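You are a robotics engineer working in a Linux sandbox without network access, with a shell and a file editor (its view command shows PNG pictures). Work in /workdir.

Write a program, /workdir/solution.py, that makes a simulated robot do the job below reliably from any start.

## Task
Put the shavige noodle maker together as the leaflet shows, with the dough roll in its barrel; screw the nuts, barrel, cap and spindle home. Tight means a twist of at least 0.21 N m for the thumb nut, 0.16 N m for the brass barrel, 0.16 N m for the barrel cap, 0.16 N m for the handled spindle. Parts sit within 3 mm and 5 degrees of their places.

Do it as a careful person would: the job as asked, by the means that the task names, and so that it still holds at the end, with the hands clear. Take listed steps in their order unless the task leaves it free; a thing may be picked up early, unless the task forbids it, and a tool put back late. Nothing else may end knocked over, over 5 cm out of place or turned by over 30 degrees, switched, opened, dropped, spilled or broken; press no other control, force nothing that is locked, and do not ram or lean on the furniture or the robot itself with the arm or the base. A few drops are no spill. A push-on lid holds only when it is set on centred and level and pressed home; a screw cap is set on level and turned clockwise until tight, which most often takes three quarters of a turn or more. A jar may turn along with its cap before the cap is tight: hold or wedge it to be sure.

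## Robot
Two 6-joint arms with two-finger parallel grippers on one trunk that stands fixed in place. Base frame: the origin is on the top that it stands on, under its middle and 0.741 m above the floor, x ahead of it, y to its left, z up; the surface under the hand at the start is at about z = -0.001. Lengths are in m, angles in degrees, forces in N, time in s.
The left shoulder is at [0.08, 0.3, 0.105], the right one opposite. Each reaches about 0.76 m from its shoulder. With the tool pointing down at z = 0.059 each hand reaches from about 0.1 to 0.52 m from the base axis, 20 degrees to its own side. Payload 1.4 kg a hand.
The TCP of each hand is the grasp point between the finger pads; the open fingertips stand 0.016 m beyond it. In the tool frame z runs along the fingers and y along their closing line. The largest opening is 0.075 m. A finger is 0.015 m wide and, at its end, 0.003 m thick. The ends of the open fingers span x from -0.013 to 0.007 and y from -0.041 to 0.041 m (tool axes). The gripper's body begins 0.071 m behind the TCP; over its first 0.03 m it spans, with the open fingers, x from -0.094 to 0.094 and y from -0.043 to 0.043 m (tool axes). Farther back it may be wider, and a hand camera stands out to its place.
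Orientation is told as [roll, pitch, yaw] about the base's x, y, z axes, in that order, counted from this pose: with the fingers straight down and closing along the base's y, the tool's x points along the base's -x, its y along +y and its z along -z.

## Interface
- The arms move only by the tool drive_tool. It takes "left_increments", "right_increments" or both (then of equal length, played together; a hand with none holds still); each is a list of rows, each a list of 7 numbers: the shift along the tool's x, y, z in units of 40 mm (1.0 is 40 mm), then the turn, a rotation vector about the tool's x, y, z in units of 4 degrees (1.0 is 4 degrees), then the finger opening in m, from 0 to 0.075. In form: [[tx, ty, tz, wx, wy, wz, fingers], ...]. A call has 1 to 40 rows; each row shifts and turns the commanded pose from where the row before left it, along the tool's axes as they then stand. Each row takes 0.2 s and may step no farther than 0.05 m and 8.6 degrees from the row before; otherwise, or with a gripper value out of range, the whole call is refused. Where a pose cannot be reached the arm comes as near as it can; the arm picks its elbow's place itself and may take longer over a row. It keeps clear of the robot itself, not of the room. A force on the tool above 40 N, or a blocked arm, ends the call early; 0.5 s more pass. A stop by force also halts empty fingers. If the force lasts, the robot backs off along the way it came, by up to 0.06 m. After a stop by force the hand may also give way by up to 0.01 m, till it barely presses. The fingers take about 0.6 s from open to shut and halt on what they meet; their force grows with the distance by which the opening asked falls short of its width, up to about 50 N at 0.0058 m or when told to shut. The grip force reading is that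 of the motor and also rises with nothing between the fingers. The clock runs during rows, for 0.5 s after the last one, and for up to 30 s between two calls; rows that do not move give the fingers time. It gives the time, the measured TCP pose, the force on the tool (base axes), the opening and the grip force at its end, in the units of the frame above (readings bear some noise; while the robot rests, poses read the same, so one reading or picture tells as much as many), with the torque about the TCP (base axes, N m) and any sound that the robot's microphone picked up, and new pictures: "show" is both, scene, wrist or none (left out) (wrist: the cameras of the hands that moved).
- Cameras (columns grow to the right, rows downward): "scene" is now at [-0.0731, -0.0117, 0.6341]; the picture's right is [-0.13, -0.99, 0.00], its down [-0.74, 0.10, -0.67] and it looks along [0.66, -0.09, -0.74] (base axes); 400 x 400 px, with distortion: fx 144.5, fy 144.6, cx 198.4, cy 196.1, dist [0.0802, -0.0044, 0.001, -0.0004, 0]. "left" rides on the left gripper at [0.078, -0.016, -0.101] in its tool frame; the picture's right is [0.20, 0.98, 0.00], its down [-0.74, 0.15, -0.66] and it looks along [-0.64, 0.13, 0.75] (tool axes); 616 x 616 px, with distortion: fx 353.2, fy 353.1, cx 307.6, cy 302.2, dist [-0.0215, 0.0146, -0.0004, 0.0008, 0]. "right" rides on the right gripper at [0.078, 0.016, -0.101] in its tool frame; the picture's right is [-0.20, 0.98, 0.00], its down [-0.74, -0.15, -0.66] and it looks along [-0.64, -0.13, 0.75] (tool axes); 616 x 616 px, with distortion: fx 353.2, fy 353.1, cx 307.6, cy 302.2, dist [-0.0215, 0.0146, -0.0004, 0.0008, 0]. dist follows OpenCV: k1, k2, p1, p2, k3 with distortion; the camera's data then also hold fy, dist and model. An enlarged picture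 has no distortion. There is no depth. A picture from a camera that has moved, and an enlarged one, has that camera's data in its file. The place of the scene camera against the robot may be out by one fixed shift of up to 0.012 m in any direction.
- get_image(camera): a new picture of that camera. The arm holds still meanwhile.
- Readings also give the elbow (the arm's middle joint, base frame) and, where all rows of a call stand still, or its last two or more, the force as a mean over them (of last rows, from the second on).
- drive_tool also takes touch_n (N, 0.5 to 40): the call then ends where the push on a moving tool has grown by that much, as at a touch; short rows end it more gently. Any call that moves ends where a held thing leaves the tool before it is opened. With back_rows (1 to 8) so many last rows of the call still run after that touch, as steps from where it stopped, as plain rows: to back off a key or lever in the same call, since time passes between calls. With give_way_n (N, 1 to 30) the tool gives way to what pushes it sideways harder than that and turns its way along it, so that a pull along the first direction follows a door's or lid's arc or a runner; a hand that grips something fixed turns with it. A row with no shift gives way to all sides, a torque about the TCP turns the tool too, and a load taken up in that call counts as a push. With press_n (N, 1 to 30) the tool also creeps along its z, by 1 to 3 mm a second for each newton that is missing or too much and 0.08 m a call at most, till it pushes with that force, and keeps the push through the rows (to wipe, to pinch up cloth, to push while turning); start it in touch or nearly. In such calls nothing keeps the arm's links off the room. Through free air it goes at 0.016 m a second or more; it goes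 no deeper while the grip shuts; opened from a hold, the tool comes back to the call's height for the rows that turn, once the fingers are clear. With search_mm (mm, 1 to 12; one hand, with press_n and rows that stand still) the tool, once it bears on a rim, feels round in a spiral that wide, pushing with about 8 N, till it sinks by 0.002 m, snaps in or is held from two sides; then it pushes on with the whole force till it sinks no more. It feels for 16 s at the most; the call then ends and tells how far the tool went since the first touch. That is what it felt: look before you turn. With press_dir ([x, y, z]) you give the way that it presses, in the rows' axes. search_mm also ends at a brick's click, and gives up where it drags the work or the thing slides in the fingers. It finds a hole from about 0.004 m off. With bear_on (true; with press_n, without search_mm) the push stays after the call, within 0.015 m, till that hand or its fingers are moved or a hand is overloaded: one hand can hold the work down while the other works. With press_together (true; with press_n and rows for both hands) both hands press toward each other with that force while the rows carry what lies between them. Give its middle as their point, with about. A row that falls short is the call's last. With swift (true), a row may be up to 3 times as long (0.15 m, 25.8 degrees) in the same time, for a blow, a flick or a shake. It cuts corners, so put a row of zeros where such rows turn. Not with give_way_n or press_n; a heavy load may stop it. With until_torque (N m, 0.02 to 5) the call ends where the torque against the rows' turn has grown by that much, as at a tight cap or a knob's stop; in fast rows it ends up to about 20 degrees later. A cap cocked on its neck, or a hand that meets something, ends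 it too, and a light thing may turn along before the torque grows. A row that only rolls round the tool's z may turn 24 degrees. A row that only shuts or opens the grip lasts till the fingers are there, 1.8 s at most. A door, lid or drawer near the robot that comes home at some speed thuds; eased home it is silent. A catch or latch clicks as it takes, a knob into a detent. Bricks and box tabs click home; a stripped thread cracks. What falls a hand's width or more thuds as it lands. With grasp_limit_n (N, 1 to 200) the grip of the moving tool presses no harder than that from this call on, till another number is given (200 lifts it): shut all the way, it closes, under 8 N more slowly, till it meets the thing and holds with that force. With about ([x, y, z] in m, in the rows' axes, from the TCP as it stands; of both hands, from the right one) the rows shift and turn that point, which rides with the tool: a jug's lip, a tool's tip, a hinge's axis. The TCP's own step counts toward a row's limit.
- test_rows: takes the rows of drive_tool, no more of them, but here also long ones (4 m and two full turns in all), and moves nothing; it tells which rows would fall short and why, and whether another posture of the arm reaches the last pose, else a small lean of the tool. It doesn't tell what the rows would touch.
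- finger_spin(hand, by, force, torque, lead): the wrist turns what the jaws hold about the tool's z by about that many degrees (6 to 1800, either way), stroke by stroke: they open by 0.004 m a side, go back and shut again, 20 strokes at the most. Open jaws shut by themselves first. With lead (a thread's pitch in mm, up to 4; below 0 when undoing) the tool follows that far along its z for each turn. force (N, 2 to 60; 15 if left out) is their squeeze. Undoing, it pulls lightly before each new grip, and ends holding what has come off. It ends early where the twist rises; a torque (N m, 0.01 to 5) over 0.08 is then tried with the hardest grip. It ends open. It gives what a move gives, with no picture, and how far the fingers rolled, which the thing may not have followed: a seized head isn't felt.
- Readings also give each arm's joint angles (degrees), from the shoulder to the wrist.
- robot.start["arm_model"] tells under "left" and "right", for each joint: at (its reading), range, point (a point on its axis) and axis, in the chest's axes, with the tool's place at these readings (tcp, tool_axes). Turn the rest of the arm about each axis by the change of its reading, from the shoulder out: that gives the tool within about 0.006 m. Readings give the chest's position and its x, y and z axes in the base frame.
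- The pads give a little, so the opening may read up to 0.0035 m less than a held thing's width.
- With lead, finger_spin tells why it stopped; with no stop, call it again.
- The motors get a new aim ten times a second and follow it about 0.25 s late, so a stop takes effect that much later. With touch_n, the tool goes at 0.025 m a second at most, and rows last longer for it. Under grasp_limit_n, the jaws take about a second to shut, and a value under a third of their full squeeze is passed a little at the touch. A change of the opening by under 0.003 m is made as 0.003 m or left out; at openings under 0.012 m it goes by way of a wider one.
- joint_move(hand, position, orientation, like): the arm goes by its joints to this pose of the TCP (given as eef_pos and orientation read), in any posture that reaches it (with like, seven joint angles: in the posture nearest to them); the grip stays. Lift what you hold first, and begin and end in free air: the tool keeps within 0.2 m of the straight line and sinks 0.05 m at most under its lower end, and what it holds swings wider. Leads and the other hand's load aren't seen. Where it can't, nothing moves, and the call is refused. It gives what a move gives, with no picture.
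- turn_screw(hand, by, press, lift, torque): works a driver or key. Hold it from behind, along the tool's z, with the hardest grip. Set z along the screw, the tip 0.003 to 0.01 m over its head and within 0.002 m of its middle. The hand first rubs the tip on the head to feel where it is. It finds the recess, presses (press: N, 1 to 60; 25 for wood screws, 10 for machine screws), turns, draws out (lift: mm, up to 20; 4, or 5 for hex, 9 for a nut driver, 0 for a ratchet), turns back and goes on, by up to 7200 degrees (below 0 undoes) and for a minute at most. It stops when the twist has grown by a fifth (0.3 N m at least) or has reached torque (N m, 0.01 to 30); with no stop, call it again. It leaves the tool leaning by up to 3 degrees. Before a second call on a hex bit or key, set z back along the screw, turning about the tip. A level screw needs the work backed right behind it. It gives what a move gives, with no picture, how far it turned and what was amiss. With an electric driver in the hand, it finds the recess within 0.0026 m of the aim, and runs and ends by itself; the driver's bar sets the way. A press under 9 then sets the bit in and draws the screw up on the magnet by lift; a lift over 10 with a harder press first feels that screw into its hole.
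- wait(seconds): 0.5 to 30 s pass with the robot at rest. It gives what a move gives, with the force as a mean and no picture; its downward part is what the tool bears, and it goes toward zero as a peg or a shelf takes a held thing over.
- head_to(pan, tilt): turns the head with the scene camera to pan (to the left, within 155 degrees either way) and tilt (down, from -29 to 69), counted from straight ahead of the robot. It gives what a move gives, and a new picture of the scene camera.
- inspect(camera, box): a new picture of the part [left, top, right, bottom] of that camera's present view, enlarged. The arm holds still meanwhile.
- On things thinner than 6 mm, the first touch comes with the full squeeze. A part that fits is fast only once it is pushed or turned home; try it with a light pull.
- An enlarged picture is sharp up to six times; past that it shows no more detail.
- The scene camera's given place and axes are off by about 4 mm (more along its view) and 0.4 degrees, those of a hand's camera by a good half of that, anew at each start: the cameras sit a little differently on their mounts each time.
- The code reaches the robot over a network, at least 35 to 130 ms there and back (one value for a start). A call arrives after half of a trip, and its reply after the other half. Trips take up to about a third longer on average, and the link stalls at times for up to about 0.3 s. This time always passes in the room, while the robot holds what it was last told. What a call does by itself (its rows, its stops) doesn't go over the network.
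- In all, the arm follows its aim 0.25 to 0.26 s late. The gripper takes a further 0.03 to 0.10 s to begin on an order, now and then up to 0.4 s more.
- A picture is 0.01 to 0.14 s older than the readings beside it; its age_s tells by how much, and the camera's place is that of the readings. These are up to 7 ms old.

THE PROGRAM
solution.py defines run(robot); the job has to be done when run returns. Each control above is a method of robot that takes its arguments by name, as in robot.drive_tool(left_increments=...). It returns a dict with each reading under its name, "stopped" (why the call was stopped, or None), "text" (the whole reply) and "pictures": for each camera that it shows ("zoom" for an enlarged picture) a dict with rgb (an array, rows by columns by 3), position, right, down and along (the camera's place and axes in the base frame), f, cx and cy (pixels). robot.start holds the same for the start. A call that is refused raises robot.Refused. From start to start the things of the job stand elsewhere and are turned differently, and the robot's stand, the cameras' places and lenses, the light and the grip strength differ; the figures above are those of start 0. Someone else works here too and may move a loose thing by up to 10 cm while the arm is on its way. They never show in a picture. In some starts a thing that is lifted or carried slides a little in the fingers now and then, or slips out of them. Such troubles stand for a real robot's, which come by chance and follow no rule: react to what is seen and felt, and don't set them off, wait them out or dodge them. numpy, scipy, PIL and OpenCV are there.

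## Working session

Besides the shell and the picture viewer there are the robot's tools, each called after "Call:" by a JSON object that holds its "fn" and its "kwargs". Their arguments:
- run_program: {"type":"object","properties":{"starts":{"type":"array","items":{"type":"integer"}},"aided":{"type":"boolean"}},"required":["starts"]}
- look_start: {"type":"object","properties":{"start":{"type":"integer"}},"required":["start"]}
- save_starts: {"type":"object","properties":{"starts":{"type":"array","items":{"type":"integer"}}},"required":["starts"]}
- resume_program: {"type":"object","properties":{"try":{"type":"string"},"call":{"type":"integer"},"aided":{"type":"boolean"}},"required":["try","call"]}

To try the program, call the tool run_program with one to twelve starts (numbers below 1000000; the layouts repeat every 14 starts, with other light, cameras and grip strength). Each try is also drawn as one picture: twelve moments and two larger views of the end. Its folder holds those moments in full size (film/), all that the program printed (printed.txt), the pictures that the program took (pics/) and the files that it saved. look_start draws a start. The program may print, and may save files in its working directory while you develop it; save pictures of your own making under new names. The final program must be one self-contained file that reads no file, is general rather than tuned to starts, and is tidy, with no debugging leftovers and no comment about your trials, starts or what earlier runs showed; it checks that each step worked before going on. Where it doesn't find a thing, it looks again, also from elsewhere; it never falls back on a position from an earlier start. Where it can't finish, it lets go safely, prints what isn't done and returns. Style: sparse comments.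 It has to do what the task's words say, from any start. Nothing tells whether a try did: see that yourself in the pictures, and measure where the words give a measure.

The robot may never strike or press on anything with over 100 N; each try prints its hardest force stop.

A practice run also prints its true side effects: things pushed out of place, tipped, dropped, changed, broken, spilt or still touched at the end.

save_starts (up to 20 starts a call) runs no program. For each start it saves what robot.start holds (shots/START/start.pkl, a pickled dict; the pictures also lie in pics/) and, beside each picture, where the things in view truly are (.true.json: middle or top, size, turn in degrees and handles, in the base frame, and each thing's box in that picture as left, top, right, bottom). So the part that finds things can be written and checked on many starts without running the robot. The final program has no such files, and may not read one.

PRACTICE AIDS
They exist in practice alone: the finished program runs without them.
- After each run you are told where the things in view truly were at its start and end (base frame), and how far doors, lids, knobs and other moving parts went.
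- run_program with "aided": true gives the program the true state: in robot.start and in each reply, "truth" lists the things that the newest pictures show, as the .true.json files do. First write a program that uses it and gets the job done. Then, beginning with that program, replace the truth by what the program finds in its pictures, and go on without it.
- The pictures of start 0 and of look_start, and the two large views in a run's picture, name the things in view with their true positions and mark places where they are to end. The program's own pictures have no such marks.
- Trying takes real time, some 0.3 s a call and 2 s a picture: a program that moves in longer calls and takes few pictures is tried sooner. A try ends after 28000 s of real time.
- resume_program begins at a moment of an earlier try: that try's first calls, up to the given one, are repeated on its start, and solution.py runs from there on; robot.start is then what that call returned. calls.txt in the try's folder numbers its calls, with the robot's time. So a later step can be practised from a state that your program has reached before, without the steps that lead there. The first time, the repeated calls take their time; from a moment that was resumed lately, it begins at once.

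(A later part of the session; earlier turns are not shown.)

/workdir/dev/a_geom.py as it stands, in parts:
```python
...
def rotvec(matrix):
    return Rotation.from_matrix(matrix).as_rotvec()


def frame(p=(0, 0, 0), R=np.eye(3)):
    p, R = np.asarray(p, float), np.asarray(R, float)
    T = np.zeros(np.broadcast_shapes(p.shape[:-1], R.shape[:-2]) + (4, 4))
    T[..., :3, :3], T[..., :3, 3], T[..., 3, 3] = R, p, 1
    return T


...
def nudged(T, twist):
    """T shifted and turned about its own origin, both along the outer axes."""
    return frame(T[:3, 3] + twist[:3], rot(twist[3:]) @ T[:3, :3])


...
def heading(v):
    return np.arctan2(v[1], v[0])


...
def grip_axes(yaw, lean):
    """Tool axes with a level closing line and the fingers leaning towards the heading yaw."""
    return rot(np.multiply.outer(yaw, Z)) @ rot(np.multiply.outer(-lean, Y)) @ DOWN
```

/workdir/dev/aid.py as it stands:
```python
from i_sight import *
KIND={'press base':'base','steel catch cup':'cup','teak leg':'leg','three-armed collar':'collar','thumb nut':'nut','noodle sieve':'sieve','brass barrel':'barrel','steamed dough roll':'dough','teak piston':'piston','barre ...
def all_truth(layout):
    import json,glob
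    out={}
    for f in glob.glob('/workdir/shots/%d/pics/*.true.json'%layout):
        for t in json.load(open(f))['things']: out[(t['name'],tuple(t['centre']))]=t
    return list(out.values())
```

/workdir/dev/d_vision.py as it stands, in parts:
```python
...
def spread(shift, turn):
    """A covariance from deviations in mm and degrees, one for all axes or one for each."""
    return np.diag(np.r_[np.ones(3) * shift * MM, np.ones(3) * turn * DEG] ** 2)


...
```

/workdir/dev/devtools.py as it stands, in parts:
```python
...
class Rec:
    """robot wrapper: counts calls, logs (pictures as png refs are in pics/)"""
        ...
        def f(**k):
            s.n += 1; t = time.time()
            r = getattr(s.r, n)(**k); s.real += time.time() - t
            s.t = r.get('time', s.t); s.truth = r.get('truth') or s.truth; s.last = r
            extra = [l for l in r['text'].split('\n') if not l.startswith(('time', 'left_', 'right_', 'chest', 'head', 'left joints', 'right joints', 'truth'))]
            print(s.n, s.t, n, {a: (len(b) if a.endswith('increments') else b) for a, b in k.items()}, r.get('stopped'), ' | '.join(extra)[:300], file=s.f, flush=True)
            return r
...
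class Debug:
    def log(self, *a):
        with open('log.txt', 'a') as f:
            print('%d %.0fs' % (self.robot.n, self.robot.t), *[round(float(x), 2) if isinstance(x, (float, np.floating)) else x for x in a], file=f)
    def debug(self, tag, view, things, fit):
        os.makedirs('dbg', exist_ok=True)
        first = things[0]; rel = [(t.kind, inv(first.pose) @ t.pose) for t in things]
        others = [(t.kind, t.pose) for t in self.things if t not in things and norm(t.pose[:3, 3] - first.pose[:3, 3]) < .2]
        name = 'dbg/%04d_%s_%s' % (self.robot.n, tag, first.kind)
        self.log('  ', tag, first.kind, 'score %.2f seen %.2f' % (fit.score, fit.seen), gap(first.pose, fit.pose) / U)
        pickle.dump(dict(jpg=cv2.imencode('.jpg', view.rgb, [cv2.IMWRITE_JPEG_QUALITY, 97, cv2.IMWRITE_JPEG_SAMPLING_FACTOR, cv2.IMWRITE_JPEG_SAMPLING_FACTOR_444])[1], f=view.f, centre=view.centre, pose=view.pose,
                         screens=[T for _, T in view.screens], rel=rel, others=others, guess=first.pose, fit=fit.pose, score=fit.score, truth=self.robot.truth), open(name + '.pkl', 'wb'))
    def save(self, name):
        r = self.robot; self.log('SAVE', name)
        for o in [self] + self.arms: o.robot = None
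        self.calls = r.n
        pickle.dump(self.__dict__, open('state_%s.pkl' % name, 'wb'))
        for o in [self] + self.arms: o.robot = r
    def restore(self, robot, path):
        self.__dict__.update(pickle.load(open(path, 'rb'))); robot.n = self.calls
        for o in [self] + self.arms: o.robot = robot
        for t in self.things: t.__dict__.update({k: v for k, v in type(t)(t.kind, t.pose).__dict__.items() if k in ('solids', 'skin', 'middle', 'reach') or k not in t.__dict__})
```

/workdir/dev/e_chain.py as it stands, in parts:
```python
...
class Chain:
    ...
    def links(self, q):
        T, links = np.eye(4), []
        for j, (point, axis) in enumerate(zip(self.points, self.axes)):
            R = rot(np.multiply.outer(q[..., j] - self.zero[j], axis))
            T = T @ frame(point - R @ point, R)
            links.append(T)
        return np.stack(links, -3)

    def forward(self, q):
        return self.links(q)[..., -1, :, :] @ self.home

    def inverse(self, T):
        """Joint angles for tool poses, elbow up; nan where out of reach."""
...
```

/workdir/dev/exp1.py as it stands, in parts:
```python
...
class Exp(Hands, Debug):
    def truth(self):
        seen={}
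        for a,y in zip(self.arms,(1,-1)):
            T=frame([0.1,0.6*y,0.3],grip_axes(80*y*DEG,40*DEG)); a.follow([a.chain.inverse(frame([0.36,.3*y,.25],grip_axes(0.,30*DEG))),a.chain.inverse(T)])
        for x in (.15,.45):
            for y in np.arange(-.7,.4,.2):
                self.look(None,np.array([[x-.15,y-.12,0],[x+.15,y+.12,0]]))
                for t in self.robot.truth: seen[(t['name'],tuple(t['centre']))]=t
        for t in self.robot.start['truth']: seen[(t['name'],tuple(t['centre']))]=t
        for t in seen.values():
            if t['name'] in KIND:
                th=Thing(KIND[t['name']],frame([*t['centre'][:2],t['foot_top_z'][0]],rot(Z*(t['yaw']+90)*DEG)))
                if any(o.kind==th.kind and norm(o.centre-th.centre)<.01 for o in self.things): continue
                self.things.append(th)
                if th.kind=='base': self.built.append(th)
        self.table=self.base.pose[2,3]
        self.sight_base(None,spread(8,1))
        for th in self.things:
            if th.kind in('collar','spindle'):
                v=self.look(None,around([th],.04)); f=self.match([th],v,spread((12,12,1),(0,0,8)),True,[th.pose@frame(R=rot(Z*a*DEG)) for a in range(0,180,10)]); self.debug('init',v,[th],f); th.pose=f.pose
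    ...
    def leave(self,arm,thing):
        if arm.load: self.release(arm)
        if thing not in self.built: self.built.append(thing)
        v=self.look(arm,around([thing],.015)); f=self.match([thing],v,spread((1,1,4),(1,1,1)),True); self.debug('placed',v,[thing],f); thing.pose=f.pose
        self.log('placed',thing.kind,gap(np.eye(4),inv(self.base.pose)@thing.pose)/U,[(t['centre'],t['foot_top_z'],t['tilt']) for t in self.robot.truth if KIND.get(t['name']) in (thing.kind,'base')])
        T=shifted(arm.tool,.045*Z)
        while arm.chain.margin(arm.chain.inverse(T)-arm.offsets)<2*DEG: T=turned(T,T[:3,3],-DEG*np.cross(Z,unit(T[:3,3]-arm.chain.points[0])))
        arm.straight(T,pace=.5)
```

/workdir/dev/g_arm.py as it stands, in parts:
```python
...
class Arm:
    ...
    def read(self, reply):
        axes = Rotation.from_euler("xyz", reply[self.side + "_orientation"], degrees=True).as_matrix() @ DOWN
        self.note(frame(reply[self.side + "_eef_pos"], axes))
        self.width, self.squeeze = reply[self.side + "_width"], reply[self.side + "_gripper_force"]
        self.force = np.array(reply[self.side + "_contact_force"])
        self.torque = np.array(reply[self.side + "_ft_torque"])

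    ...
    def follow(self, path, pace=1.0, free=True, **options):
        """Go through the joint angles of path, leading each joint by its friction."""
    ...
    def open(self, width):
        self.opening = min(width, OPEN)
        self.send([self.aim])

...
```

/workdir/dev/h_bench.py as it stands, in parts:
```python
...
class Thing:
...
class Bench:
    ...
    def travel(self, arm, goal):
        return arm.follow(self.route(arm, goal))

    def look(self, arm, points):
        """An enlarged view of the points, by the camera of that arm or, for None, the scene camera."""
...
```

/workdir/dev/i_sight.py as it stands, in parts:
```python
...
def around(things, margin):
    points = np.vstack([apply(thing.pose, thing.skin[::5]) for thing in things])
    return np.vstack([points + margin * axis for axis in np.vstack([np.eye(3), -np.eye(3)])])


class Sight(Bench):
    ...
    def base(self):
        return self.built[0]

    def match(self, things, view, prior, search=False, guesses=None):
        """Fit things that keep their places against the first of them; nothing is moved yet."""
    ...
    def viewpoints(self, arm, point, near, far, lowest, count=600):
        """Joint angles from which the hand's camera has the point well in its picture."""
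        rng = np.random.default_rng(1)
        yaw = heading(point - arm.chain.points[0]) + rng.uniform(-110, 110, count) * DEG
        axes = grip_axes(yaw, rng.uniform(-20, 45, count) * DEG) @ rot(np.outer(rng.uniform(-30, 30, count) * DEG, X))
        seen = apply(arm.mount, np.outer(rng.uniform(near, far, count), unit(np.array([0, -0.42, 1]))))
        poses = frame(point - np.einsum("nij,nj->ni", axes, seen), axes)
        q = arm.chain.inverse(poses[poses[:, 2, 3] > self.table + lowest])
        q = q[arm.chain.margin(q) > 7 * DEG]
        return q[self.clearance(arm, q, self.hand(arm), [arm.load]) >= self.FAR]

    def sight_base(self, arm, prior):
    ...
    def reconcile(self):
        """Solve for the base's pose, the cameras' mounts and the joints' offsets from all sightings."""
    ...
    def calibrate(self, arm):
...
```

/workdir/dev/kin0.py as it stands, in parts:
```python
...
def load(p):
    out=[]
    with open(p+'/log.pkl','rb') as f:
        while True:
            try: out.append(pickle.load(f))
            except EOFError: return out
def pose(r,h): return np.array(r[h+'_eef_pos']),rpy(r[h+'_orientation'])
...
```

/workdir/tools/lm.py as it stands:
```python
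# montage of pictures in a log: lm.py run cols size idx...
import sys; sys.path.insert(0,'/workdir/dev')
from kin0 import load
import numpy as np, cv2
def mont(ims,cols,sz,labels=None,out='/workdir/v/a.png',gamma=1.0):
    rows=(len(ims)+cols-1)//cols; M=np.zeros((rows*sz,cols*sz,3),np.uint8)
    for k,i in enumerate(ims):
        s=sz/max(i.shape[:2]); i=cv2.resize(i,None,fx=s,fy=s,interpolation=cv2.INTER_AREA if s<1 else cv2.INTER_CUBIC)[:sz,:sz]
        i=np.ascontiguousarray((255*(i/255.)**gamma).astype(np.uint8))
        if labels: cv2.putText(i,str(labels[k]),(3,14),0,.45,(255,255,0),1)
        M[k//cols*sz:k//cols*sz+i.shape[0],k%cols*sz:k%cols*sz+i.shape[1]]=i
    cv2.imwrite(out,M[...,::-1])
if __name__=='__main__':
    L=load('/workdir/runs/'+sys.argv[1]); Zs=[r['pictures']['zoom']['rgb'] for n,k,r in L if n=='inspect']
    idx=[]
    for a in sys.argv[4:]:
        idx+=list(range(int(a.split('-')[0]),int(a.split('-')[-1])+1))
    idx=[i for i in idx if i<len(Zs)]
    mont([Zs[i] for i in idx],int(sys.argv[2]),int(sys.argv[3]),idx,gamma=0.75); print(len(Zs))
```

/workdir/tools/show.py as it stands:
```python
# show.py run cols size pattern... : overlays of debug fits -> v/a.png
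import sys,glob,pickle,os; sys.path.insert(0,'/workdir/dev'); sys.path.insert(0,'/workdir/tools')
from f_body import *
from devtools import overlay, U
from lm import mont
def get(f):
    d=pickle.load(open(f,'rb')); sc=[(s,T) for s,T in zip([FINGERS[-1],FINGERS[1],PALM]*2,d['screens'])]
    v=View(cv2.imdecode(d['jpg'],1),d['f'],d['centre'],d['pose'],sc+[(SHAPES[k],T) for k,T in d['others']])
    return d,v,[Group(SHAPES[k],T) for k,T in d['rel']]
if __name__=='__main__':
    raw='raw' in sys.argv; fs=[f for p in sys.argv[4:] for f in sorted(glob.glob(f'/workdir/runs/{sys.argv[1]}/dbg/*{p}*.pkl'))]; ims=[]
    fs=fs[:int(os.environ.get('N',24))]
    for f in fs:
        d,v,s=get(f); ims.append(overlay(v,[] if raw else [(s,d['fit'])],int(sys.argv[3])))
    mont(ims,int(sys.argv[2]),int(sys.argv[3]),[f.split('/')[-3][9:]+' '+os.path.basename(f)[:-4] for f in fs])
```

Call:
{"fn": "run_program", "kwargs": {"starts": [10], "aided": true}}

```text
start 10: the program crashed; ended at 10 s after 14 calls; force stops 0; side effects: none; picture: runs/009_start10/film.png
truly, at the start (base frame, m): steel catch cup middle [0.058, -0.578, 0.013], turned -86.0 degrees; teak leg middle [0.243, -0.066, 0.028], turned 138.0 degrees; teak leg middle [0.42, -0.02, 0.028], turned -164.0 degrees; teak leg middle [0.222, -0.191, 0.028], turned 34.0 degrees; three-armed collar middle [0.424, -0.134, 0.008], turned -13.0 degrees; noodle sieve middle [0.211, -0.526, 0.004], turned 36.0 degrees; steamed dough roll middle [0.446, -0.312, 0.016], turned -173.0 degrees; teak piston middle [0.16, -0.649, 0.011], turned -163.0 degrees; thumb nut middle [0.251, -0.015, 0.006], turned 111.0 degrees; thumb nut middle [0.168, -0.1, 0.006], turned -85.0 degrees; thumb nut middle [0.155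, -0.446, 0.006], turned -122.0 degrees; brass barrel middle [0.321, -0.475, 0.036], turned 100.0 degrees; barrel cap middle [0.291, -0.581, 0.019], turned 82.0 degrees; handled spindle middle [0.405, -0.646, 0.037], turned -2.0 degrees; chilli powder cup middle [0.411, 0.215, 0.018], turned 88.0 degrees; round spice tin middle [0.341, 0.372, 0.031], turned -92.0 degrees
truly, at the end (base frame, m): steel catch cup middle [0.058, -0.578, 0.013], turned -86.0 degrees; teak leg middle [0.243, -0.066, 0.028], turned 138.0 degrees; teak leg middle [0.42, -0.02, 0.028], turned -164.0 degrees; teak leg middle [0.222, -0.191, 0.028], turned 34.0 degrees; three-armed collar middle [0.424, -0.134, 0.008], turned -13.0 degrees; steamed dough roll middle [0.446, -0.312, 0.016], turned -173.0 degrees; teak piston middle [0.16, -0.649, 0.011], turned -163.0 degrees; thumb nut middle [0.251, -0.015, 0.006], turned 111.0 degrees; thumb nut middle [0.168, -0.1, 0.006], turned -85.0 degrees; brass barrel middle [0.321, -0.475, 0.036], turned 100.0 degrees; tiffin tin middle [0.029, -0.818, 0.022], turned 88.0 degrees; tiffin tin middle [0.181, -0.822, 0.022], turned 88.0 degrees; press base middle [0.322, -0.337, 0.046], turned -92.0 degrees; blue saucer middle [0.443, -0.501, 0.0], turned 88.0 degrees
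Traceback (most recent call last):
  File "solution.py", line 4, in run
    e=Exp(Rec(robot)); e.truth(); arm=e.arms[1]
                       ~~~~~~~^^
  File "/workdir/dev/exp1.py", line 20, in truth
    self.table=self.base.pose[2,3]
               ^^^^^^^^^
  File "/workdir/dev/i_sight.py", line 18, in base
    return self.built[0]
           ~~~~~~~~~~^^^
IndexError: list index out of range
```

```bash
cd /workdir/dev && tail -3 ../runs/009_start10/calls.log | cut -c1-400; python3 - <<'EOF'
s=open('exp1.py').read()
a=s.index("        for x in (.15,.45):"); b=s.index("        for t in self.robot.start['truth']")
s=s[:a]+"        seen={0:dict(name='press base',centre=[.322,-.337],foot_top_z=[-.002],yaw=-92),1:dict(name='spindle holder',centre=[.405,-.646],foot_top_z=[-.002],yaw=-92)}\n"+s[b:]
s=s.replace("        self.log('placed',thing.kind","        self.robot.get_image(camera=arm.side)\n        self.log('placed',thing.kind")
open('exp1.py','w').write(s)
EOF
```

```text
12 8.6 inspect {'camera': 'scene', 'box': [93, 169, 173, 249]} None 5.05 times; it has an f, cx and cy of its own
13 8.6 inspect {'camera': 'scene', 'box': [39, 190, 129, 280]} None 4.59 times; it has an f, cx and cy of its own
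14 8.6 inspect {'camera': 'scene', 'box': [0, 236, 69, 304]} None 6.21 times; it has an f, cx and cy of its own
```

Call:
{"fn": "run_program", "kwargs": {"starts": [10], "aided": true}}

```text
start 10: the program crashed; ended at 50 s after 28 calls; force stops 0; side effects: sp dish is still touched; picture: runs/010_start10/film.png
truly, at the start (base frame, m): steel catch cup middle [0.058, -0.578, 0.013], turned -86.0 degrees; teak leg middle [0.243, -0.066, 0.028], turned 138.0 degrees; teak leg middle [0.42, -0.02, 0.028], turned -164.0 degrees; teak leg middle [0.222, -0.191, 0.028], turned 34.0 degrees; three-armed collar middle [0.424, -0.134, 0.008], turned -13.0 degrees; noodle sieve middle [0.211, -0.526, 0.004], turned 36.0 degrees; steamed dough roll middle [0.446, -0.312, 0.016], turned -173.0 degrees; teak piston middle [0.16, -0.649, 0.011], turned -163.0 degrees; thumb nut middle [0.251, -0.015, 0.006], turned 111.0 degrees; thumb nut middle [0.168, -0.1, 0.006], turned -85.0 degrees; thumb nut middle [0.155, -0.446, 0.006], turned -122.0 degrees; brass barrel middle [0.321, -0.475, 0.036], turned 100.0 degrees; barrel cap middle [0.291, -0.581, 0.019], turned 82.0 degrees; handled spindle middle [0.405, -0.646, 0.037], turned -2.0 degrees; chilli powder cup middle [0.411, 0.215, 0.018], turned 88.0 degrees; round spice tin middle [0.341, 0.372, 0.031], turned -92.0 degrees
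truly, at the end (base frame, m): steel catch cup middle [0.057, -0.58, 0.068], turned -86.0 degrees; teak leg middle [0.243, -0.066, 0.028], turned 138.0 degrees; teak leg middle [0.42, -0.02, 0.028], turned -164.0 degrees; teak leg middle [0.222, -0.191, 0.028], turned 34.0 degrees; three-armed collar middle [0.424, -0.134, 0.008], turned -13.0 degrees; noodle sieve middle [0.211, -0.526, 0.004], turned 36.0 degrees; steamed dough roll middle [0.446, -0.312, 0.016], turned -173.0 degrees; teak piston middle [0.16, -0.649, 0.011], turned -163.0 degrees; thumb nut middle [0.251, -0.015, 0.006], turned 111.0 degrees; thumb nut middle [0.168, -0.1, 0.006], turned -85.0 degrees; brass barrel middle [0.321, -0.475, 0.036], turned 100.0 degrees; barrel cap middle [0.291, -0.581, 0.019], turned 82.0 degrees; handled spindle middle [0.405, -0.646, 0.037], turned -2.0 degrees; tiffin tin middle [0.029, -0.818, 0.022], turned 88.0 degrees; tiffin tin middle [0.181, -0.822, 0.022], turned 88.0 degrees; press base middle [0.322, -0.337, 0.046], turned -92.0 degrees
Traceback (most recent call last):
  File "solution.py", line 7, in run
    th,at=e.fetch(arm,'cup',B,frame(Z*.012),4); e.enter(arm,at,8); e.leave(arm,th)
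          ~~~~~~~^^^^^^^^^^^^^^^^^^^^^^^^^^^^^
  File "/workdir/dev/exp1.py", line 46, in fetch
    self.travel(arm,arm.chain.inverse(at(mouth+15)@inv(thing.grip)))
    ~~~~~~~~~~~^^^^^^^^^^^^^^^^^^^^^^^^^^^^^^^^^^^^^^^^^^^^^^^^^^^^^
  File "/workdir/dev/h_bench.py", line 97, in travel
    return arm.follow(self.route(arm, goal))
                      ~~~~~~~~~~^^^^^^^^^^^
  File "/workdir/dev/h_bench.py", line 94, in route
    raise Trouble("no clear way for the %s arm" % arm.side)
a_geom.Trouble: no clear way for the right arm
```

```bash
cd /workdir; cat runs/010_start10/log.txt | cut -c1-220 | head -120
```

```text
3 9s    base base score 0.79 seen 1.00 [ 4.3   4.37 -0.85  0.21  0.21  0.62]
3 9s reconcile [0. 0. 0. 0. 0. 0.] [ 327.73 -334.77   -0.94]
4 9s    init collar score 0.82 seen 1.00 [  2.54 -13.78  -0.01   0.    -0.    -0.03]
5 9s    init spindle score 0.24 seen 0.84 [ 11.44 -25.62   0.24   0.     0.    35.51]
7 12s    base base score 0.79 seen 1.00 [ 7.36 -8.43  4.6  -0.61 -2.59 -1.12]
7 12s reconcile [0.03 0.03 0.02 0.09 0.34 0.07] [ 319.53 -337.55   -3.68]
9 15s    base base score 0.70 seen 1.00 [-2.74  1.89  0.17  0.65  0.54  0.1 ]
9 15s reconcile [0.9  1.58 0.71 1.34 0.3  0.41] [ 315.65 -339.04   -4.28]
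11 22s    base base score 0.76 seen 0.91 [-8.2   0.69 -2.84 -0.04  0.27 -0.26]
11 22s reconcile [0.31 0.21 0.69 1.27 0.44 0.5 ] [ 311.71 -339.96   -1.85]
13 24s    base base score 0.80 seen 0.90 [ 0.17 -0.43 -0.36  0.23  0.02  0.02]
13 24s reconcile [0.27 0.34 0.58 1.29 0.3  0.44] [ 311.65 -340.37   -1.58]
15 28s    base base score 0.72 seen 1.00 [ 0.75 -0.7   0.92 -0.39  0.32  0.17]
15 28s reconcile [0.59 0.51 0.83 1.39 0.71 0.62] [ 310.9  -339.66    0.42]
17 33s    base base score 0.83 seen 1.00 [ 0.28 -0.1   0.87 -0.5   0.18  0.15]
17 33s reconcile [2.16 1.43 0.89 1.49 1.25 0.72] [ 309.6  -340.74    0.84]
19 37s    base base score 0.71 seen 1.00 [ 0.28 -0.8   0.58 -0.02  0.11 -0.06]
19 37s reconcile [0.73 0.44 0.97 1.44 0.96 0.71] [ 310.98 -340.     -0.4 ]
19 37s right offsets [ 0.26 -0.25  0.14  2.79  1.08 -0.72] mount [ 1.76 -2.44 -0.58]
19 37s SAVE cal
19 37s choose cup 0.0 (27, 35, np.float64(11.933141720648678)) [ 1  1 -1 -3 -3 -3 -3 -3 -3 -1 -1  2 -9 -9 -9 -9 -9 -9 -9 -9 -9 -9 -9  2  1  1 -1 -3 -3 -3 -3 -3 -3 -1 -1  2]
21 42s    check cup score 0.51 seen 1.00 [-13.17  -7.77   5.04  -1.06   0.57  -0.  ]
22 44s at grasp [-2.03  0.86  1.32 -0.22 -0.09  0.05]
23 44s    check cup score 0.46 seen 1.00 [ 0.28  0.78  1.45  1.88  0.29 -0.  ]
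23 44s miss [-1.61  0.73  2.95  1.61  0.2   0.05]
24 45s miss [-0.06 -0.25  2.01 -0.11 -0.31  0.07]
25 46s miss [-0.62 -0.03  2.06 -0.06 -0.19  0.02]
27 48s shut 61.4 14.7
28 50s lifted 61.4 14.7 [-0.2  0.9 -3.5] [ 0.04 -0.17 -0.53  0.41  0.05  0.06]
```

```bash
cd /workdir; cat > /tmp/an.py <<'EOF'
import sys; sys.path.insert(0,'/workdir/dev')
from exp1 import *
import i_sight
class R: n=0;t=0
e=Exp.__new__(Exp); e.restore(R(),'runs/010_start10/state_cal.pkl'); e.log=print
from scipy.optimize import least_squares as ls
def my(f,x,**k):
    t=time.time(); r=ls(f,x,method='lm'); print(r.nfev,r.cost,time.time()-t); print(r.x.reshape(6,6)); print(np.sqrt(np.diag(inv(r.jac.T@r.jac))).reshape(6,6)); return r
i_sight.least_squares=my
e.reconcile(); print(e.arms[1].offsets/DEG); print(np.array([s[1] for s in e.sightings[1:]])/DEG)
EOF
python3 /tmp/an.py; python3 tools/show.py 010_start10 4 380 ''
```

```text
7 25.768564142527534 0.14810514450073242
[[-0.02  0.01  0.03 -0.   -0.    0.01]
 [-1.91 -0.32  0.23 -0.47 -0.23 -0.81]
 [-0.   -0.    0.    0.   -0.   -0.  ]
 [-0.   -0.    0.   -0.    0.    0.  ]
 [ 0.54 -0.29  0.04  1.61  0.6  -0.29]
 [ 0.96 -1.44 -0.7  -0.69 -0.17  0.39]]
[[0.02 0.05 0.04 1.   1.   0.06]
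 [0.3  0.31 0.28 0.44 0.44 0.83]
 [1.   1.   1.   1.   1.   1.  ]
 [1.   1.   1.   1.   1.   1.  ]
 [0.62 0.16 0.22 0.13 0.03 0.11]
 [0.19 0.31 0.37 0.26 0.26 0.96]]
reconcile [0.47 0.38 0.9  1.38 0.78 0.67] [ 310.46 -339.61    0.61]
[ 0.32 -0.23  0.06  2.89  1.08 -0.72]
[[-27.05 -11.72 100.42  79.72  74.78   4.31]
 [ 19.78 -44.75 126.33  69.78 116.18  83.44]
 [ -3.44  -6.9  104.08  76.54  83.27 -98.65]
 [ 34.39 -11.77 112.26  74.33 118.68 -28.41]
 [-41.93 -48.06 127.7   70.34  59.14 -54.31]
 [-40.64 -37.52 127.77  65.62  68.73  77.12]
 [  2.74 -49.41 127.77  63.59  98.54  23.56]]
```

View /workdir/v/a.png

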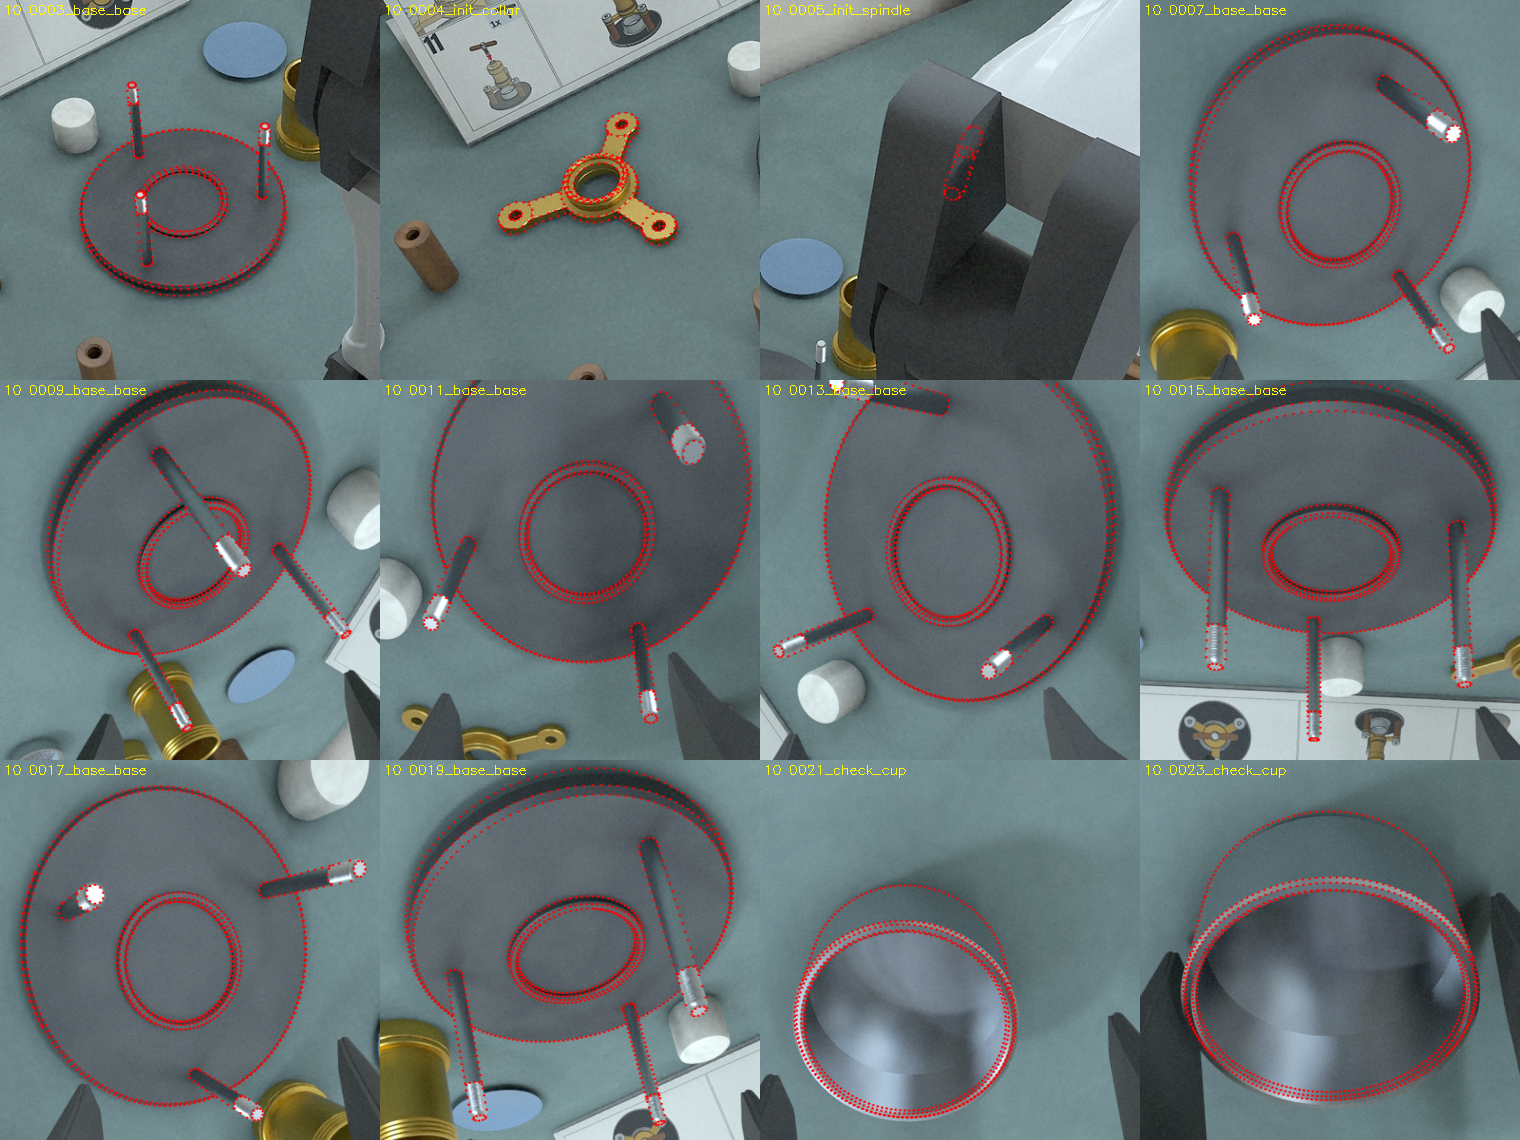

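```bash
cd /workdir; cat > solution.py <<'EOF'
import sys; sys.path.insert(0,'/workdir/dev')
from exp1 import *
def run(robot):
    e=Exp(Rec(robot)); seen={}
    for a,y in zip(e.arms,(1,-1)):
        T=frame([0.1,0.6*y,0.3],grip_axes(80*y*DEG,40*DEG)); a.follow([a.chain.inverse(frame([0.36,.3*y,.25],grip_axes(0.,30*DEG))),a.chain.inverse(T)])
    for t in robot.start['truth']+e.robot.get_image(camera='scene')['truth']: seen[(t['name'],tuple(t['centre']))]=t
    for a in e.arms:
        a.follow([a.chain.inverse(frame([0.3,a.chain.points[0,1]*.6,.25],grip_axes(-np.sign(a.chain.points[0,1])*50*DEG,25*DEG)))])
        for t in e.robot.get_image(camera=a.side)['truth']: seen[(t['name'],tuple(t['centre']))]=t
    for t in seen.values():
        if t['name'] in KIND:
            th=Thing(KIND[t['name']],frame([*t['centre'][:2],t['foot_top_z'][0]],rot(Z*(t['yaw']+90)*DEG))); th.true=th.pose; th.tilt=t['tilt']
            if any(o.kind==th.kind and norm(o.centre-th.centre)<.01 for o in e.things): continue
            e.things.append(th)
            if th.kind=='base': e.built.append(th)
    e.log([t.kind for t in e.things])
    e.table=e.base.pose[2,3]; e.sight_base(None,spread(8,1)); data=[]
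    park=lambda a:e.travel(a,a.chain.inverse(frame([0.1,2*a.chain.points[0,1],0.3],grip_axes(80*np.sign(a.chain.points[0,1])*DEG,40*DEG))))
    for a in e.arms: park(a)
    use=[t for t in e.things if t.kind in('base','leg','nut','cap','piston','cup','sieve') and not t.tilt]
    for t in use:
        v=e.look(None,around([t],.03)); f=e.match([t],v,spread(8,(1,1,t.kind=='base')),True); data.append(('scene',None,None,t.kind,t.true,v.pose,f.pose,f.info,f.score))
    for a in e.arms:
        if norm(e.base.centre-a.chain.points[0])>.55: continue
        e.calibrate(a)
        for t in sorted(use,key=lambda t:heading(t.centre-a.chain.points[0])):
            Q=e.viewpoints(a,t.centre,.14,.28,.07) if t.kind!='base' else e.viewpoints(a,t.centre,.2,.5,.14)
            Q=Q[a.chain.forward(Q)[:,0,3]<.42] if len(Q) else Q
            for q in Q[:8 if t.kind=='base' else 3]:
                try: e.travel(a,q)
                except Trouble: e.log('no way'); continue
                v=e.look(a,around([t],.025)); f=e.match([t],v,spread(9,(2,2,2*(t.kind=='base'))),True); e.debug('cal',v,[t],f)
                data.append((a.side,a.motors,a.links,t.kind,t.true,v.pose,f.pose,f.info,f.score))
        park(a)
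    pickle.dump(data,open('data.pkl','wb')); e.save('end')
EOF
```

```text
(no output)
```

Call:
{"fn": "run_program", "kwargs": {"starts": [10,7,3], "aided": true}}

```text
start 10: the program ran to its end; ended at 207 s after 112 calls; force stops 0; side effects: none; picture: runs/011_start10/film.png
truly, at the start (base frame, m): steel catch cup middle [0.058, -0.578, 0.013], turned -86.0 degrees; teak leg middle [0.243, -0.066, 0.028], turned 138.0 degrees; teak leg middle [0.42, -0.02, 0.028], turned -164.0 degrees; teak leg middle [0.222, -0.191, 0.028], turned 34.0 degrees; three-armed collar middle [0.424, -0.134, 0.008], turned -13.0 degrees; noodle sieve middle [0.211, -0.526, 0.004], turned 36.0 degrees; steamed dough roll middle [0.446, -0.312, 0.016], turned -173.0 degrees; teak piston middle [0.16, -0.649, 0.011], turned -163.0 degrees; thumb nut middle [0.251, -0.015, 0.006], turned 111.0 degrees; thumb nut middle [0.168, -0.1, 0.006], turned -85.0 degrees; thumb nut middle [0.155, -0.446, 0.006], turned -122.0 degrees; brass barrel middle [0.321, -0.475, 0.036], turned 100.0 degrees; barrel cap middle [0.291, -0.581, 0.019], turned 82.0 degrees; handled spindle middle [0.405, -0.646, 0.037], turned -2.0 degrees; chilli powder cup middle [0.411, 0.215, 0.018], turned 88.0 degrees; round spice tin middle [0.341, 0.372, 0.031], turned -92.0 degrees
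truly, at the end (base frame, m): steel catch cup middle [0.058, -0.578, 0.013], turned -86.0 degrees; teak leg middle [0.243, -0.066, 0.028], turned 138.0 degrees; teak leg middle [0.42, -0.02, 0.028], turned -164.0 degrees; teak leg middle [0.222, -0.191, 0.028], turned 34.0 degrees; three-armed collar middle [0.424, -0.134, 0.008], turned -13.0 degrees; steamed dough roll middle [0.446, -0.312, 0.016], turned -173.0 degrees; teak piston middle [0.16, -0.649, 0.011], turned -163.0 degrees; thumb nut middle [0.251, -0.015, 0.006], turned 111.0 degrees; thumb nut middle [0.168, -0.1, 0.006], turned -85.0 degrees; brass barrel middle [0.321, -0.475, 0.036], turned 100.0 degrees; barrel cap middle [0.291, -0.581, 0.019], turned 82.0 degrees; handled spindle middle [0.405, -0.646, 0.037], turned -2.0 degrees; tiffin tin middle [0.029, -0.818, 0.022], turned 88.0 degrees; tiffin tin middle [0.181, -0.822, 0.022], turned 88.0 degrees; spindle holder middle [0.439, -0.654, 0.016], turned 80.0 degrees; press base middle [0.322, -0.337, 0.046], turned -92.0 degrees

start 7: the program ran to its end; ended at 348 s after 199 calls; force stops 0; side effects: none; picture: runs/011_start7/film.png
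truly, at the start (base frame, m): steel catch cup middle [0.142, -0.109, 0.009], turned 3.0 degrees; teak leg middle [0.161, 0.021, 0.024], turned 36.0 degrees; teak leg middle [0.234, 0.156, 0.024], turned -38.0 degrees; teak leg middle [0.202, -0.123, 0.024], turned 86.0 degrees; three-armed collar middle [0.389, 0.185, 0.004], turned -48.0 degrees; noodle sieve middle [0.376, -0.274, 0.0], turned 32.0 degrees; steamed dough roll middle [0.482, -0.058, 0.012], turned 60.0 degrees; thumb nut middle [0.198, 0.098, 0.002], turned -78.0 degrees; thumb nut middle [0.134, 0.246, 0.002], turned -115.0 degrees; thumb nut middle [0.056, 0.124, 0.002], turned 172.0 degrees; brass barrel middle [0.286, -0.172, 0.032], turned 86.0 degrees; barrel cap middle [0.274, -0.257, 0.015], turned -161.0 degrees; handled spindle middle [0.497, -0.364, 0.004], turned -87.0 degrees; window cup lid middle [0.404, 0.362, 0.004], turned 91.0 degrees; masoor dal cup middle [0.324, 0.361, 0.014], turned 91.0 degrees; spindle holder middle [0.506, -0.308, 0.012], turned 104.0 degrees
truly, at the end (base frame, m): steel catch cup middle [0.142, -0.109, 0.009], turned 3.0 degrees; teak leg middle [0.161, 0.021, 0.024], turned 36.0 degrees; teak leg middle [0.234, 0.156, 0.024], turned -38.0 degrees; teak leg middle [0.202, -0.123, 0.024], turned 86.0 degrees; three-armed collar middle [0.389, 0.185, 0.004], turned -48.0 degrees; noodle sieve middle [0.376, -0.274, 0.0], turned 32.0 degrees; steamed dough roll middle [0.482, -0.058, 0.012], turned 60.0 degrees; teak piston middle [0.166, -0.381, 0.007], turned -169.0 degrees; thumb nut middle [0.198, 0.098, 0.002], turned -78.0 degrees; thumb nut middle [0.134, 0.246, 0.002], turned -115.0 degrees; thumb nut middle [0.056, 0.124, 0.002], turned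 172.0 degrees; brass barrel middle [0.375, -0.159, 0.032], turned 86.0 degrees; barrel cap middle [0.274, -0.257, 0.015], turned -161.0 degrees; handled spindle middle [0.497, -0.364, 0.004], turned -87.0 degrees; tiffin tin middle [0.057, -0.525, 0.018], turned 91.0 degrees; tiffin tin middle [0.059, -0.675, 0.018], turned 91.0 degrees

start 3: the program ran to its end; ended at 344 s after 195 calls; force stops 0; side effects: none; picture: runs/011_start3/film.png
truly, at the start (base frame, m): steel catch cup middle [0.29, -0.289, 0.011], turned 165.0 degrees; teak leg middle [0.344, 0.032, 0.026], turned -99.0 degrees; teak leg middle [0.24, 0.161, 0.026], turned -42.0 degrees; teak leg middle [0.267, 0.085, 0.026], turned 17.0 degrees; three-armed collar middle [0.42, 0.146, 0.006], turned -101.0 degrees; noodle sieve middle [0.299, -0.412, 0.002], turned -77.0 degrees; steamed dough roll middle [0.434, -0.232, 0.016], turned -88.0 degrees; teak piston middle [0.099, -0.093, 0.008], turned -110.0 degrees; thumb nut middle [0.183, 0.11, 0.004], turned 104.0 degrees; thumb nut middle [0.148, -0.032, 0.004], turned 92.0 degrees; thumb nut middle [0.147, 0.195, 0.004], turned -58.0 degrees; brass barrel middle [0.189, -0.291, 0.023], turned 108.0 degrees; barrel cap middle [0.443, -0.486, 0.016], turned -107.0 degrees; handled spindle middle [0.405, -0.346, 0.034], turned 1.0 degrees; window cup lid middle [0.399, 0.293, 0.006], turned 83.0 degrees; masoor dal cup middle [0.32, 0.302, 0.016], turned 83.0 degrees
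truly, at the end (base frame, m): steel catch cup middle [0.29, -0.289, 0.011], turned 165.0 degrees; teak leg middle [0.344, 0.032, 0.026], turned -99.0 degrees; teak leg middle [0.24, 0.161, 0.026], turned -42.0 degrees; teak leg middle [0.267, 0.085, 0.026], turned 17.0 degrees; three-armed collar middle [0.42, 0.146, 0.006], turned -101.0 degrees; noodle sieve middle [0.299, -0.412, 0.002], turned -77.0 degrees; steamed dough roll middle [0.434, -0.232, 0.016], turned -88.0 degrees; teak piston middle [0.099, -0.093, 0.008], turned -110.0 degrees; thumb nut middle [0.183, 0.11, 0.004], turned 104.0 degrees; thumb nut middle [0.148, -0.032, 0.004], turned 92.0 degrees; thumb nut middle [0.147, 0.195, 0.004], turned -58.0 degrees; brass barrel middle [0.189, -0.291, 0.023], turned 108.0 degrees; barrel cap middle [0.443, -0.486, 0.016], turned -107.0 degrees; handled spindle middle [0.405, -0.346, 0.034], turned 1.0 degrees; tiffin tin middle [0.097, -0.561, 0.019], turned 83.0 degrees; carrier handle middle [0.197, -0.676, 0.019], turned -97.0 degrees
```

```bash
cd /workdir; grep -h -E "offsets|no way|SAVE" runs/011_start*/log.txt | cut -c1-220 | head -40; grep " cal " runs/011_start7/log.txt | head -24
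```

```text
35 58s right offsets [ 0.11  0.06  0.63  2.07  0.97 -0.83] mount [ 0.72 -0.64  0.04]
112 206s SAVE end
37 64s left offsets [0.14 0.01 0.35 1.02 2.69 2.08] mount [-1.53  0.35 -0.43]
118 205s right offsets [-0.23 -0.02  0.19 -0.34 -1.73 -0.78] mount [-1.2   0.35  0.67]
195 344s SAVE end
35 59s left offsets [-0.66  0.49 -0.4   1.57 -0.45  0.73] mount [-2.92 -0.43  1.99]
122 216s right offsets [ 2.29  0.56 -0.96 -4.3   0.84 -2.34] mount [ 0.24  1.97 -1.23]
199 348s SAVE end
37 62s    cal nut score 0.87 seen 1.00 [-5.48 -2.29 11.25 -0.21  0.93 -0.  ]
39 66s    cal nut score 0.92 seen 1.00 [-2.03  0.18 10.3  -0.61  1.03 -0.  ]
41 69s    cal nut score 0.90 seen 1.00 [-4.79 -0.18 11.98 -0.36  1.06 -0.  ]
43 74s    cal cup score 0.93 seen 1.00 [-2.17 -5.48  7.6  -0.95  0.1   0.  ]
45 80s    cal cup score 0.90 seen 1.00 [-1.97 -2.24  6.93 -0.38  0.61 -0.  ]
47 83s    cal cup score 0.91 seen 1.00 [-0.98 -4.3   7.08 -0.97  0.24 -0.  ]
49 86s    cal leg score 0.89 seen 1.00 [ 0.41 -4.01  6.9  -0.55 -0.07  0.  ]
51 89s    cal leg score 0.88 seen 1.00 [-0.51 -3.29  5.74 -0.57  0.18  0.  ]
53 94s    cal leg score 0.93 seen 1.00 [-0.92 -4.23  7.43 -0.66  0.22 -0.  ]
55 96s    cal leg score 0.88 seen 1.00 [-2.17 -1.81  5.54 -0.31  0.03  0.  ]
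57 99s    cal leg score 0.88 seen 1.00 [-4.12 -2.    4.8  -0.28  0.27  0.  ]
59 103s    cal leg score 0.94 seen 1.00 [-2.85 -3.37  6.1  -0.43  0.28 -0.  ]
61 106s    cal cap score 0.84 seen 0.67 [ 0.99 -2.7   8.77 -0.67 -0.16  0.  ]
63 110s    cal cap score 0.87 seen 1.00 [-0.22 -0.78  8.65 -0.39 -0.05 -0.  ]
65 115s    cal cap score 0.89 seen 0.75 [ 0.76 -1.21  8.54 -1.06  0.09 -0.  ]
67 117s    cal sieve score 0.59 seen 1.00 [ 1.59  1.08  8.11 -0.98 -0.14 -0.  ]
69 121s    cal sieve score 0.96 seen 1.00 [-1.99  0.94  9.21 -0.21 -0.03 -0.  ]
71 123s    cal sieve score 0.93 seen 1.00 [-1.5   1.62  8.98 -0.29 -0.02 -0.  ]
73 126s    cal nut score 0.85 seen 1.00 [-4.56 -1.91  8.87 -0.13  0.74 -0.  ]
75 129s    cal nut score 0.90 seen 1.00 [-5.28  3.43  8.64 -0.38  0.35 -0.  ]
77 134s    cal nut score 0.91 seen 1.00 [-1.6  -0.97  9.27 -0.37  0.4   0.  ]
79 138s    cal base score 0.79 seen 1.00 [-0.86  0.54 -0.64 -0.02  0.07  0.1 ]
81 140s    cal base score 0.81 seen 1.00 [-0.74  0.75 -0.74  0.05  0.04  0.02]
83 141s    cal base score 0.76 seen 0.93 [ 0.6  -0.37 -0.34 -0.04 -0.07  0.13]
```

```bash
cd /workdir; cat > tools/errfit.py <<'EOF'
import sys; sys.path.insert(0,'/workdir/dev')
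from exp1 import *
class R: n=0;t=0
def torques(ch,q):
    L=ch.links(q); P=ch.points
    com=[(1,(P[1]+P[2])/2,1.47),(2,(P[2]+P[3])/2+.03*Z,.98),(3,P[4],.47),(4,ch.wrist,.4),(5,P[5]+.04*X,.7)]
    tau=np.zeros(q.shape)
    for j in range(6):
        pj=L[...,j,:3,:3]@P[j]+L[...,j,:3,3]; aj=L[...,j,:3,:3]@ch.axes[j]
        for k,c,m in com:
            if k>=j: tau[...,j]+=(np.cross(L[...,k,:3,:3]@c+L[...,k,:3,3]-pj,-9.81*m*Z)*aj).sum(-1)
    return tau
sets=[]
for st in (10,7,3):
    e=Exp.__new__(Exp); e.restore(R(),f'/workdir/runs/011_start{st}/state_end.pkl'); D=pickle.load(open(f'/workdir/runs/011_start{st}/data.pkl','rb'))
    for a in e.arms:
        d=[x for x in D if x[0]==a.side and x[-1]>.7]
        if d: sets.append((st,a,d))
TERMS={'off':[3*DEG]*6,'mount':[3*MM]*3+[.3*DEG]*3,'base':[10*MM]*3+[1*DEG]*3,'sag':[0,.5*DEG,.5*DEG,2*DEG,2*DEG,0],'gain':[.03]*6,'play':[2.]*6,'len':[3*MM]*6,'s1':[.5*DEG]*6,'c1':[.5*DEG]*6,'c2':[.5*DEG]*6}
def fit(a,d,terms,show=False):
    ch=a.chain; M=np.array([x[1] for x in d]); Lk=np.array([x[2] for x in d]); seen=np.array([inv(x[5])@x[6] for x in d]); true=np.array([x[4] for x in d]); tau=torques(ch,M)
    W=[]
    for x in d:
        ray=x[6][:3,3]-x[5][:3,3]; C=inv(x[7]+inv(spread(30,30)))+spread(.5,(.15,.15,.5) if x[3]=='base' else (.5,.5,30)); C[:3,:3]+=np.outer(ray,ray)*.004**2*(x[3]!='base'); W.append(inv(np.linalg.cholesky(C)))
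    W=np.array(W); sz=np.concatenate([TERMS[t] for t in terms])
    def err(x):
        p={t:np.zeros(6) for t in TERMS}; p.update(zip(terms,(x*sz).reshape(-1,6)))
        q=Lk+p['off']+p['sag']*tau+p['gain']*(M-ch.NEUTRAL)+p['play']*(Lk-M)+p['s1']*np.sin(M)+p['c1']*np.cos(M)
        T=ch.forward(q); L=ch.links(q); l=p['len']; T[:,:3,3]+=L[:,0,:3,0]*l[0]+L[:,0,:3,1]*l[1]+L[:,1,:3,2]*l[2]+L[:,2,:3,0]*l[3]+L[:,3,:3,0]*l[4]+L[:,3,:3,2]*l[5]
        P=nudged(frame(ch.points[0]),p['base'])@frame(-ch.points[0])@T@nudged(a.given_mount,p['mount'])@seen
        return np.c_[P[:,:3,3]-true[:,:3,3],rotvec(P[:,:3,:3]@np.swapaxes(true[:,:3,:3],1,2))]
    r=least_squares(lambda x:np.r_[x,np.einsum('nij,nj->ni',W,err(x)).ravel()],0*sz,method='lm')
    if show:
        sd=np.sqrt(np.diag(inv(r.jac.T@r.jac)))
        for t,v,s in zip(terms,(r.x*sz).reshape(-1,6),(sd*sz).reshape(-1,6)):
            u={'mount':U,'base':U,'gain':.01,'play':1,'len':MM}.get(t,DEG); print('    ',t,v/u,'+-',s/u)
        print('     rms',(err(r.x)/U).std(0))
    return r.cost
if __name__=='__main__':
  for st,a,d in sets:
    print(st,a.side,len(d),{'+'.join(t):round(fit(a,d,['off','mount']+t)) for t in ([],['base'],['sag'],['gain'],['len'],['s1','c1'],['base','sag'],['sag','gain'],['sag','len'],['sag','play'],['base','sag','gain','len','play'])})
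EOF
python3 tools/errfit.py
```

```text
10 right 32 {'': 8023, 'base': 158, 'sag': 7632, 'gain': 2968, 'len': 7600, 's1+c1': 2778, 'base+sag': 105, 'sag+gain': 2852, 'sag+len': 7518, 'sag+play': 7016, 'base+sag+gain+len+play': 82}
7 left 34 {'': 736, 'base': 144, 'sag': 458, 'gain': 487, 'len': 494, 's1+c1': 467, 'base+sag': 99, 'sag+gain': 406, 'sag+len': 401, 'sag+play': 403, 'base+sag+gain+len+play': 72}
7 right 37 {'': 4710, 'base': 187, 'sag': 4370, 'gain': 2960, 'len': 3540, 's1+c1': 2653, 'base+sag': 139, 'sag+gain': 2786, 'sag+len': 3385, 'sag+play': 3778, 'base+sag+gain+len+play': 122}
3 left 29 {'': 377, 'base': 138, 'sag': 224, 'gain': 243, 'len': 230, 's1+c1': 227, 'base+sag': 89, 'sag+gain': 213, 'sag+len': 194, 'sag+play': 211, 'base+sag+gain+len+play': 68}
3 right 38 {'': 514, 'base': 154, 'sag': 344, 'gain': 422, 'len': 420, 's1+c1': 396, 'base+sag': 117, 'sag+gain': 306, 'sag+len': 315, 'sag+play': 315, 'base+sag+gain+len+play': 101}
```

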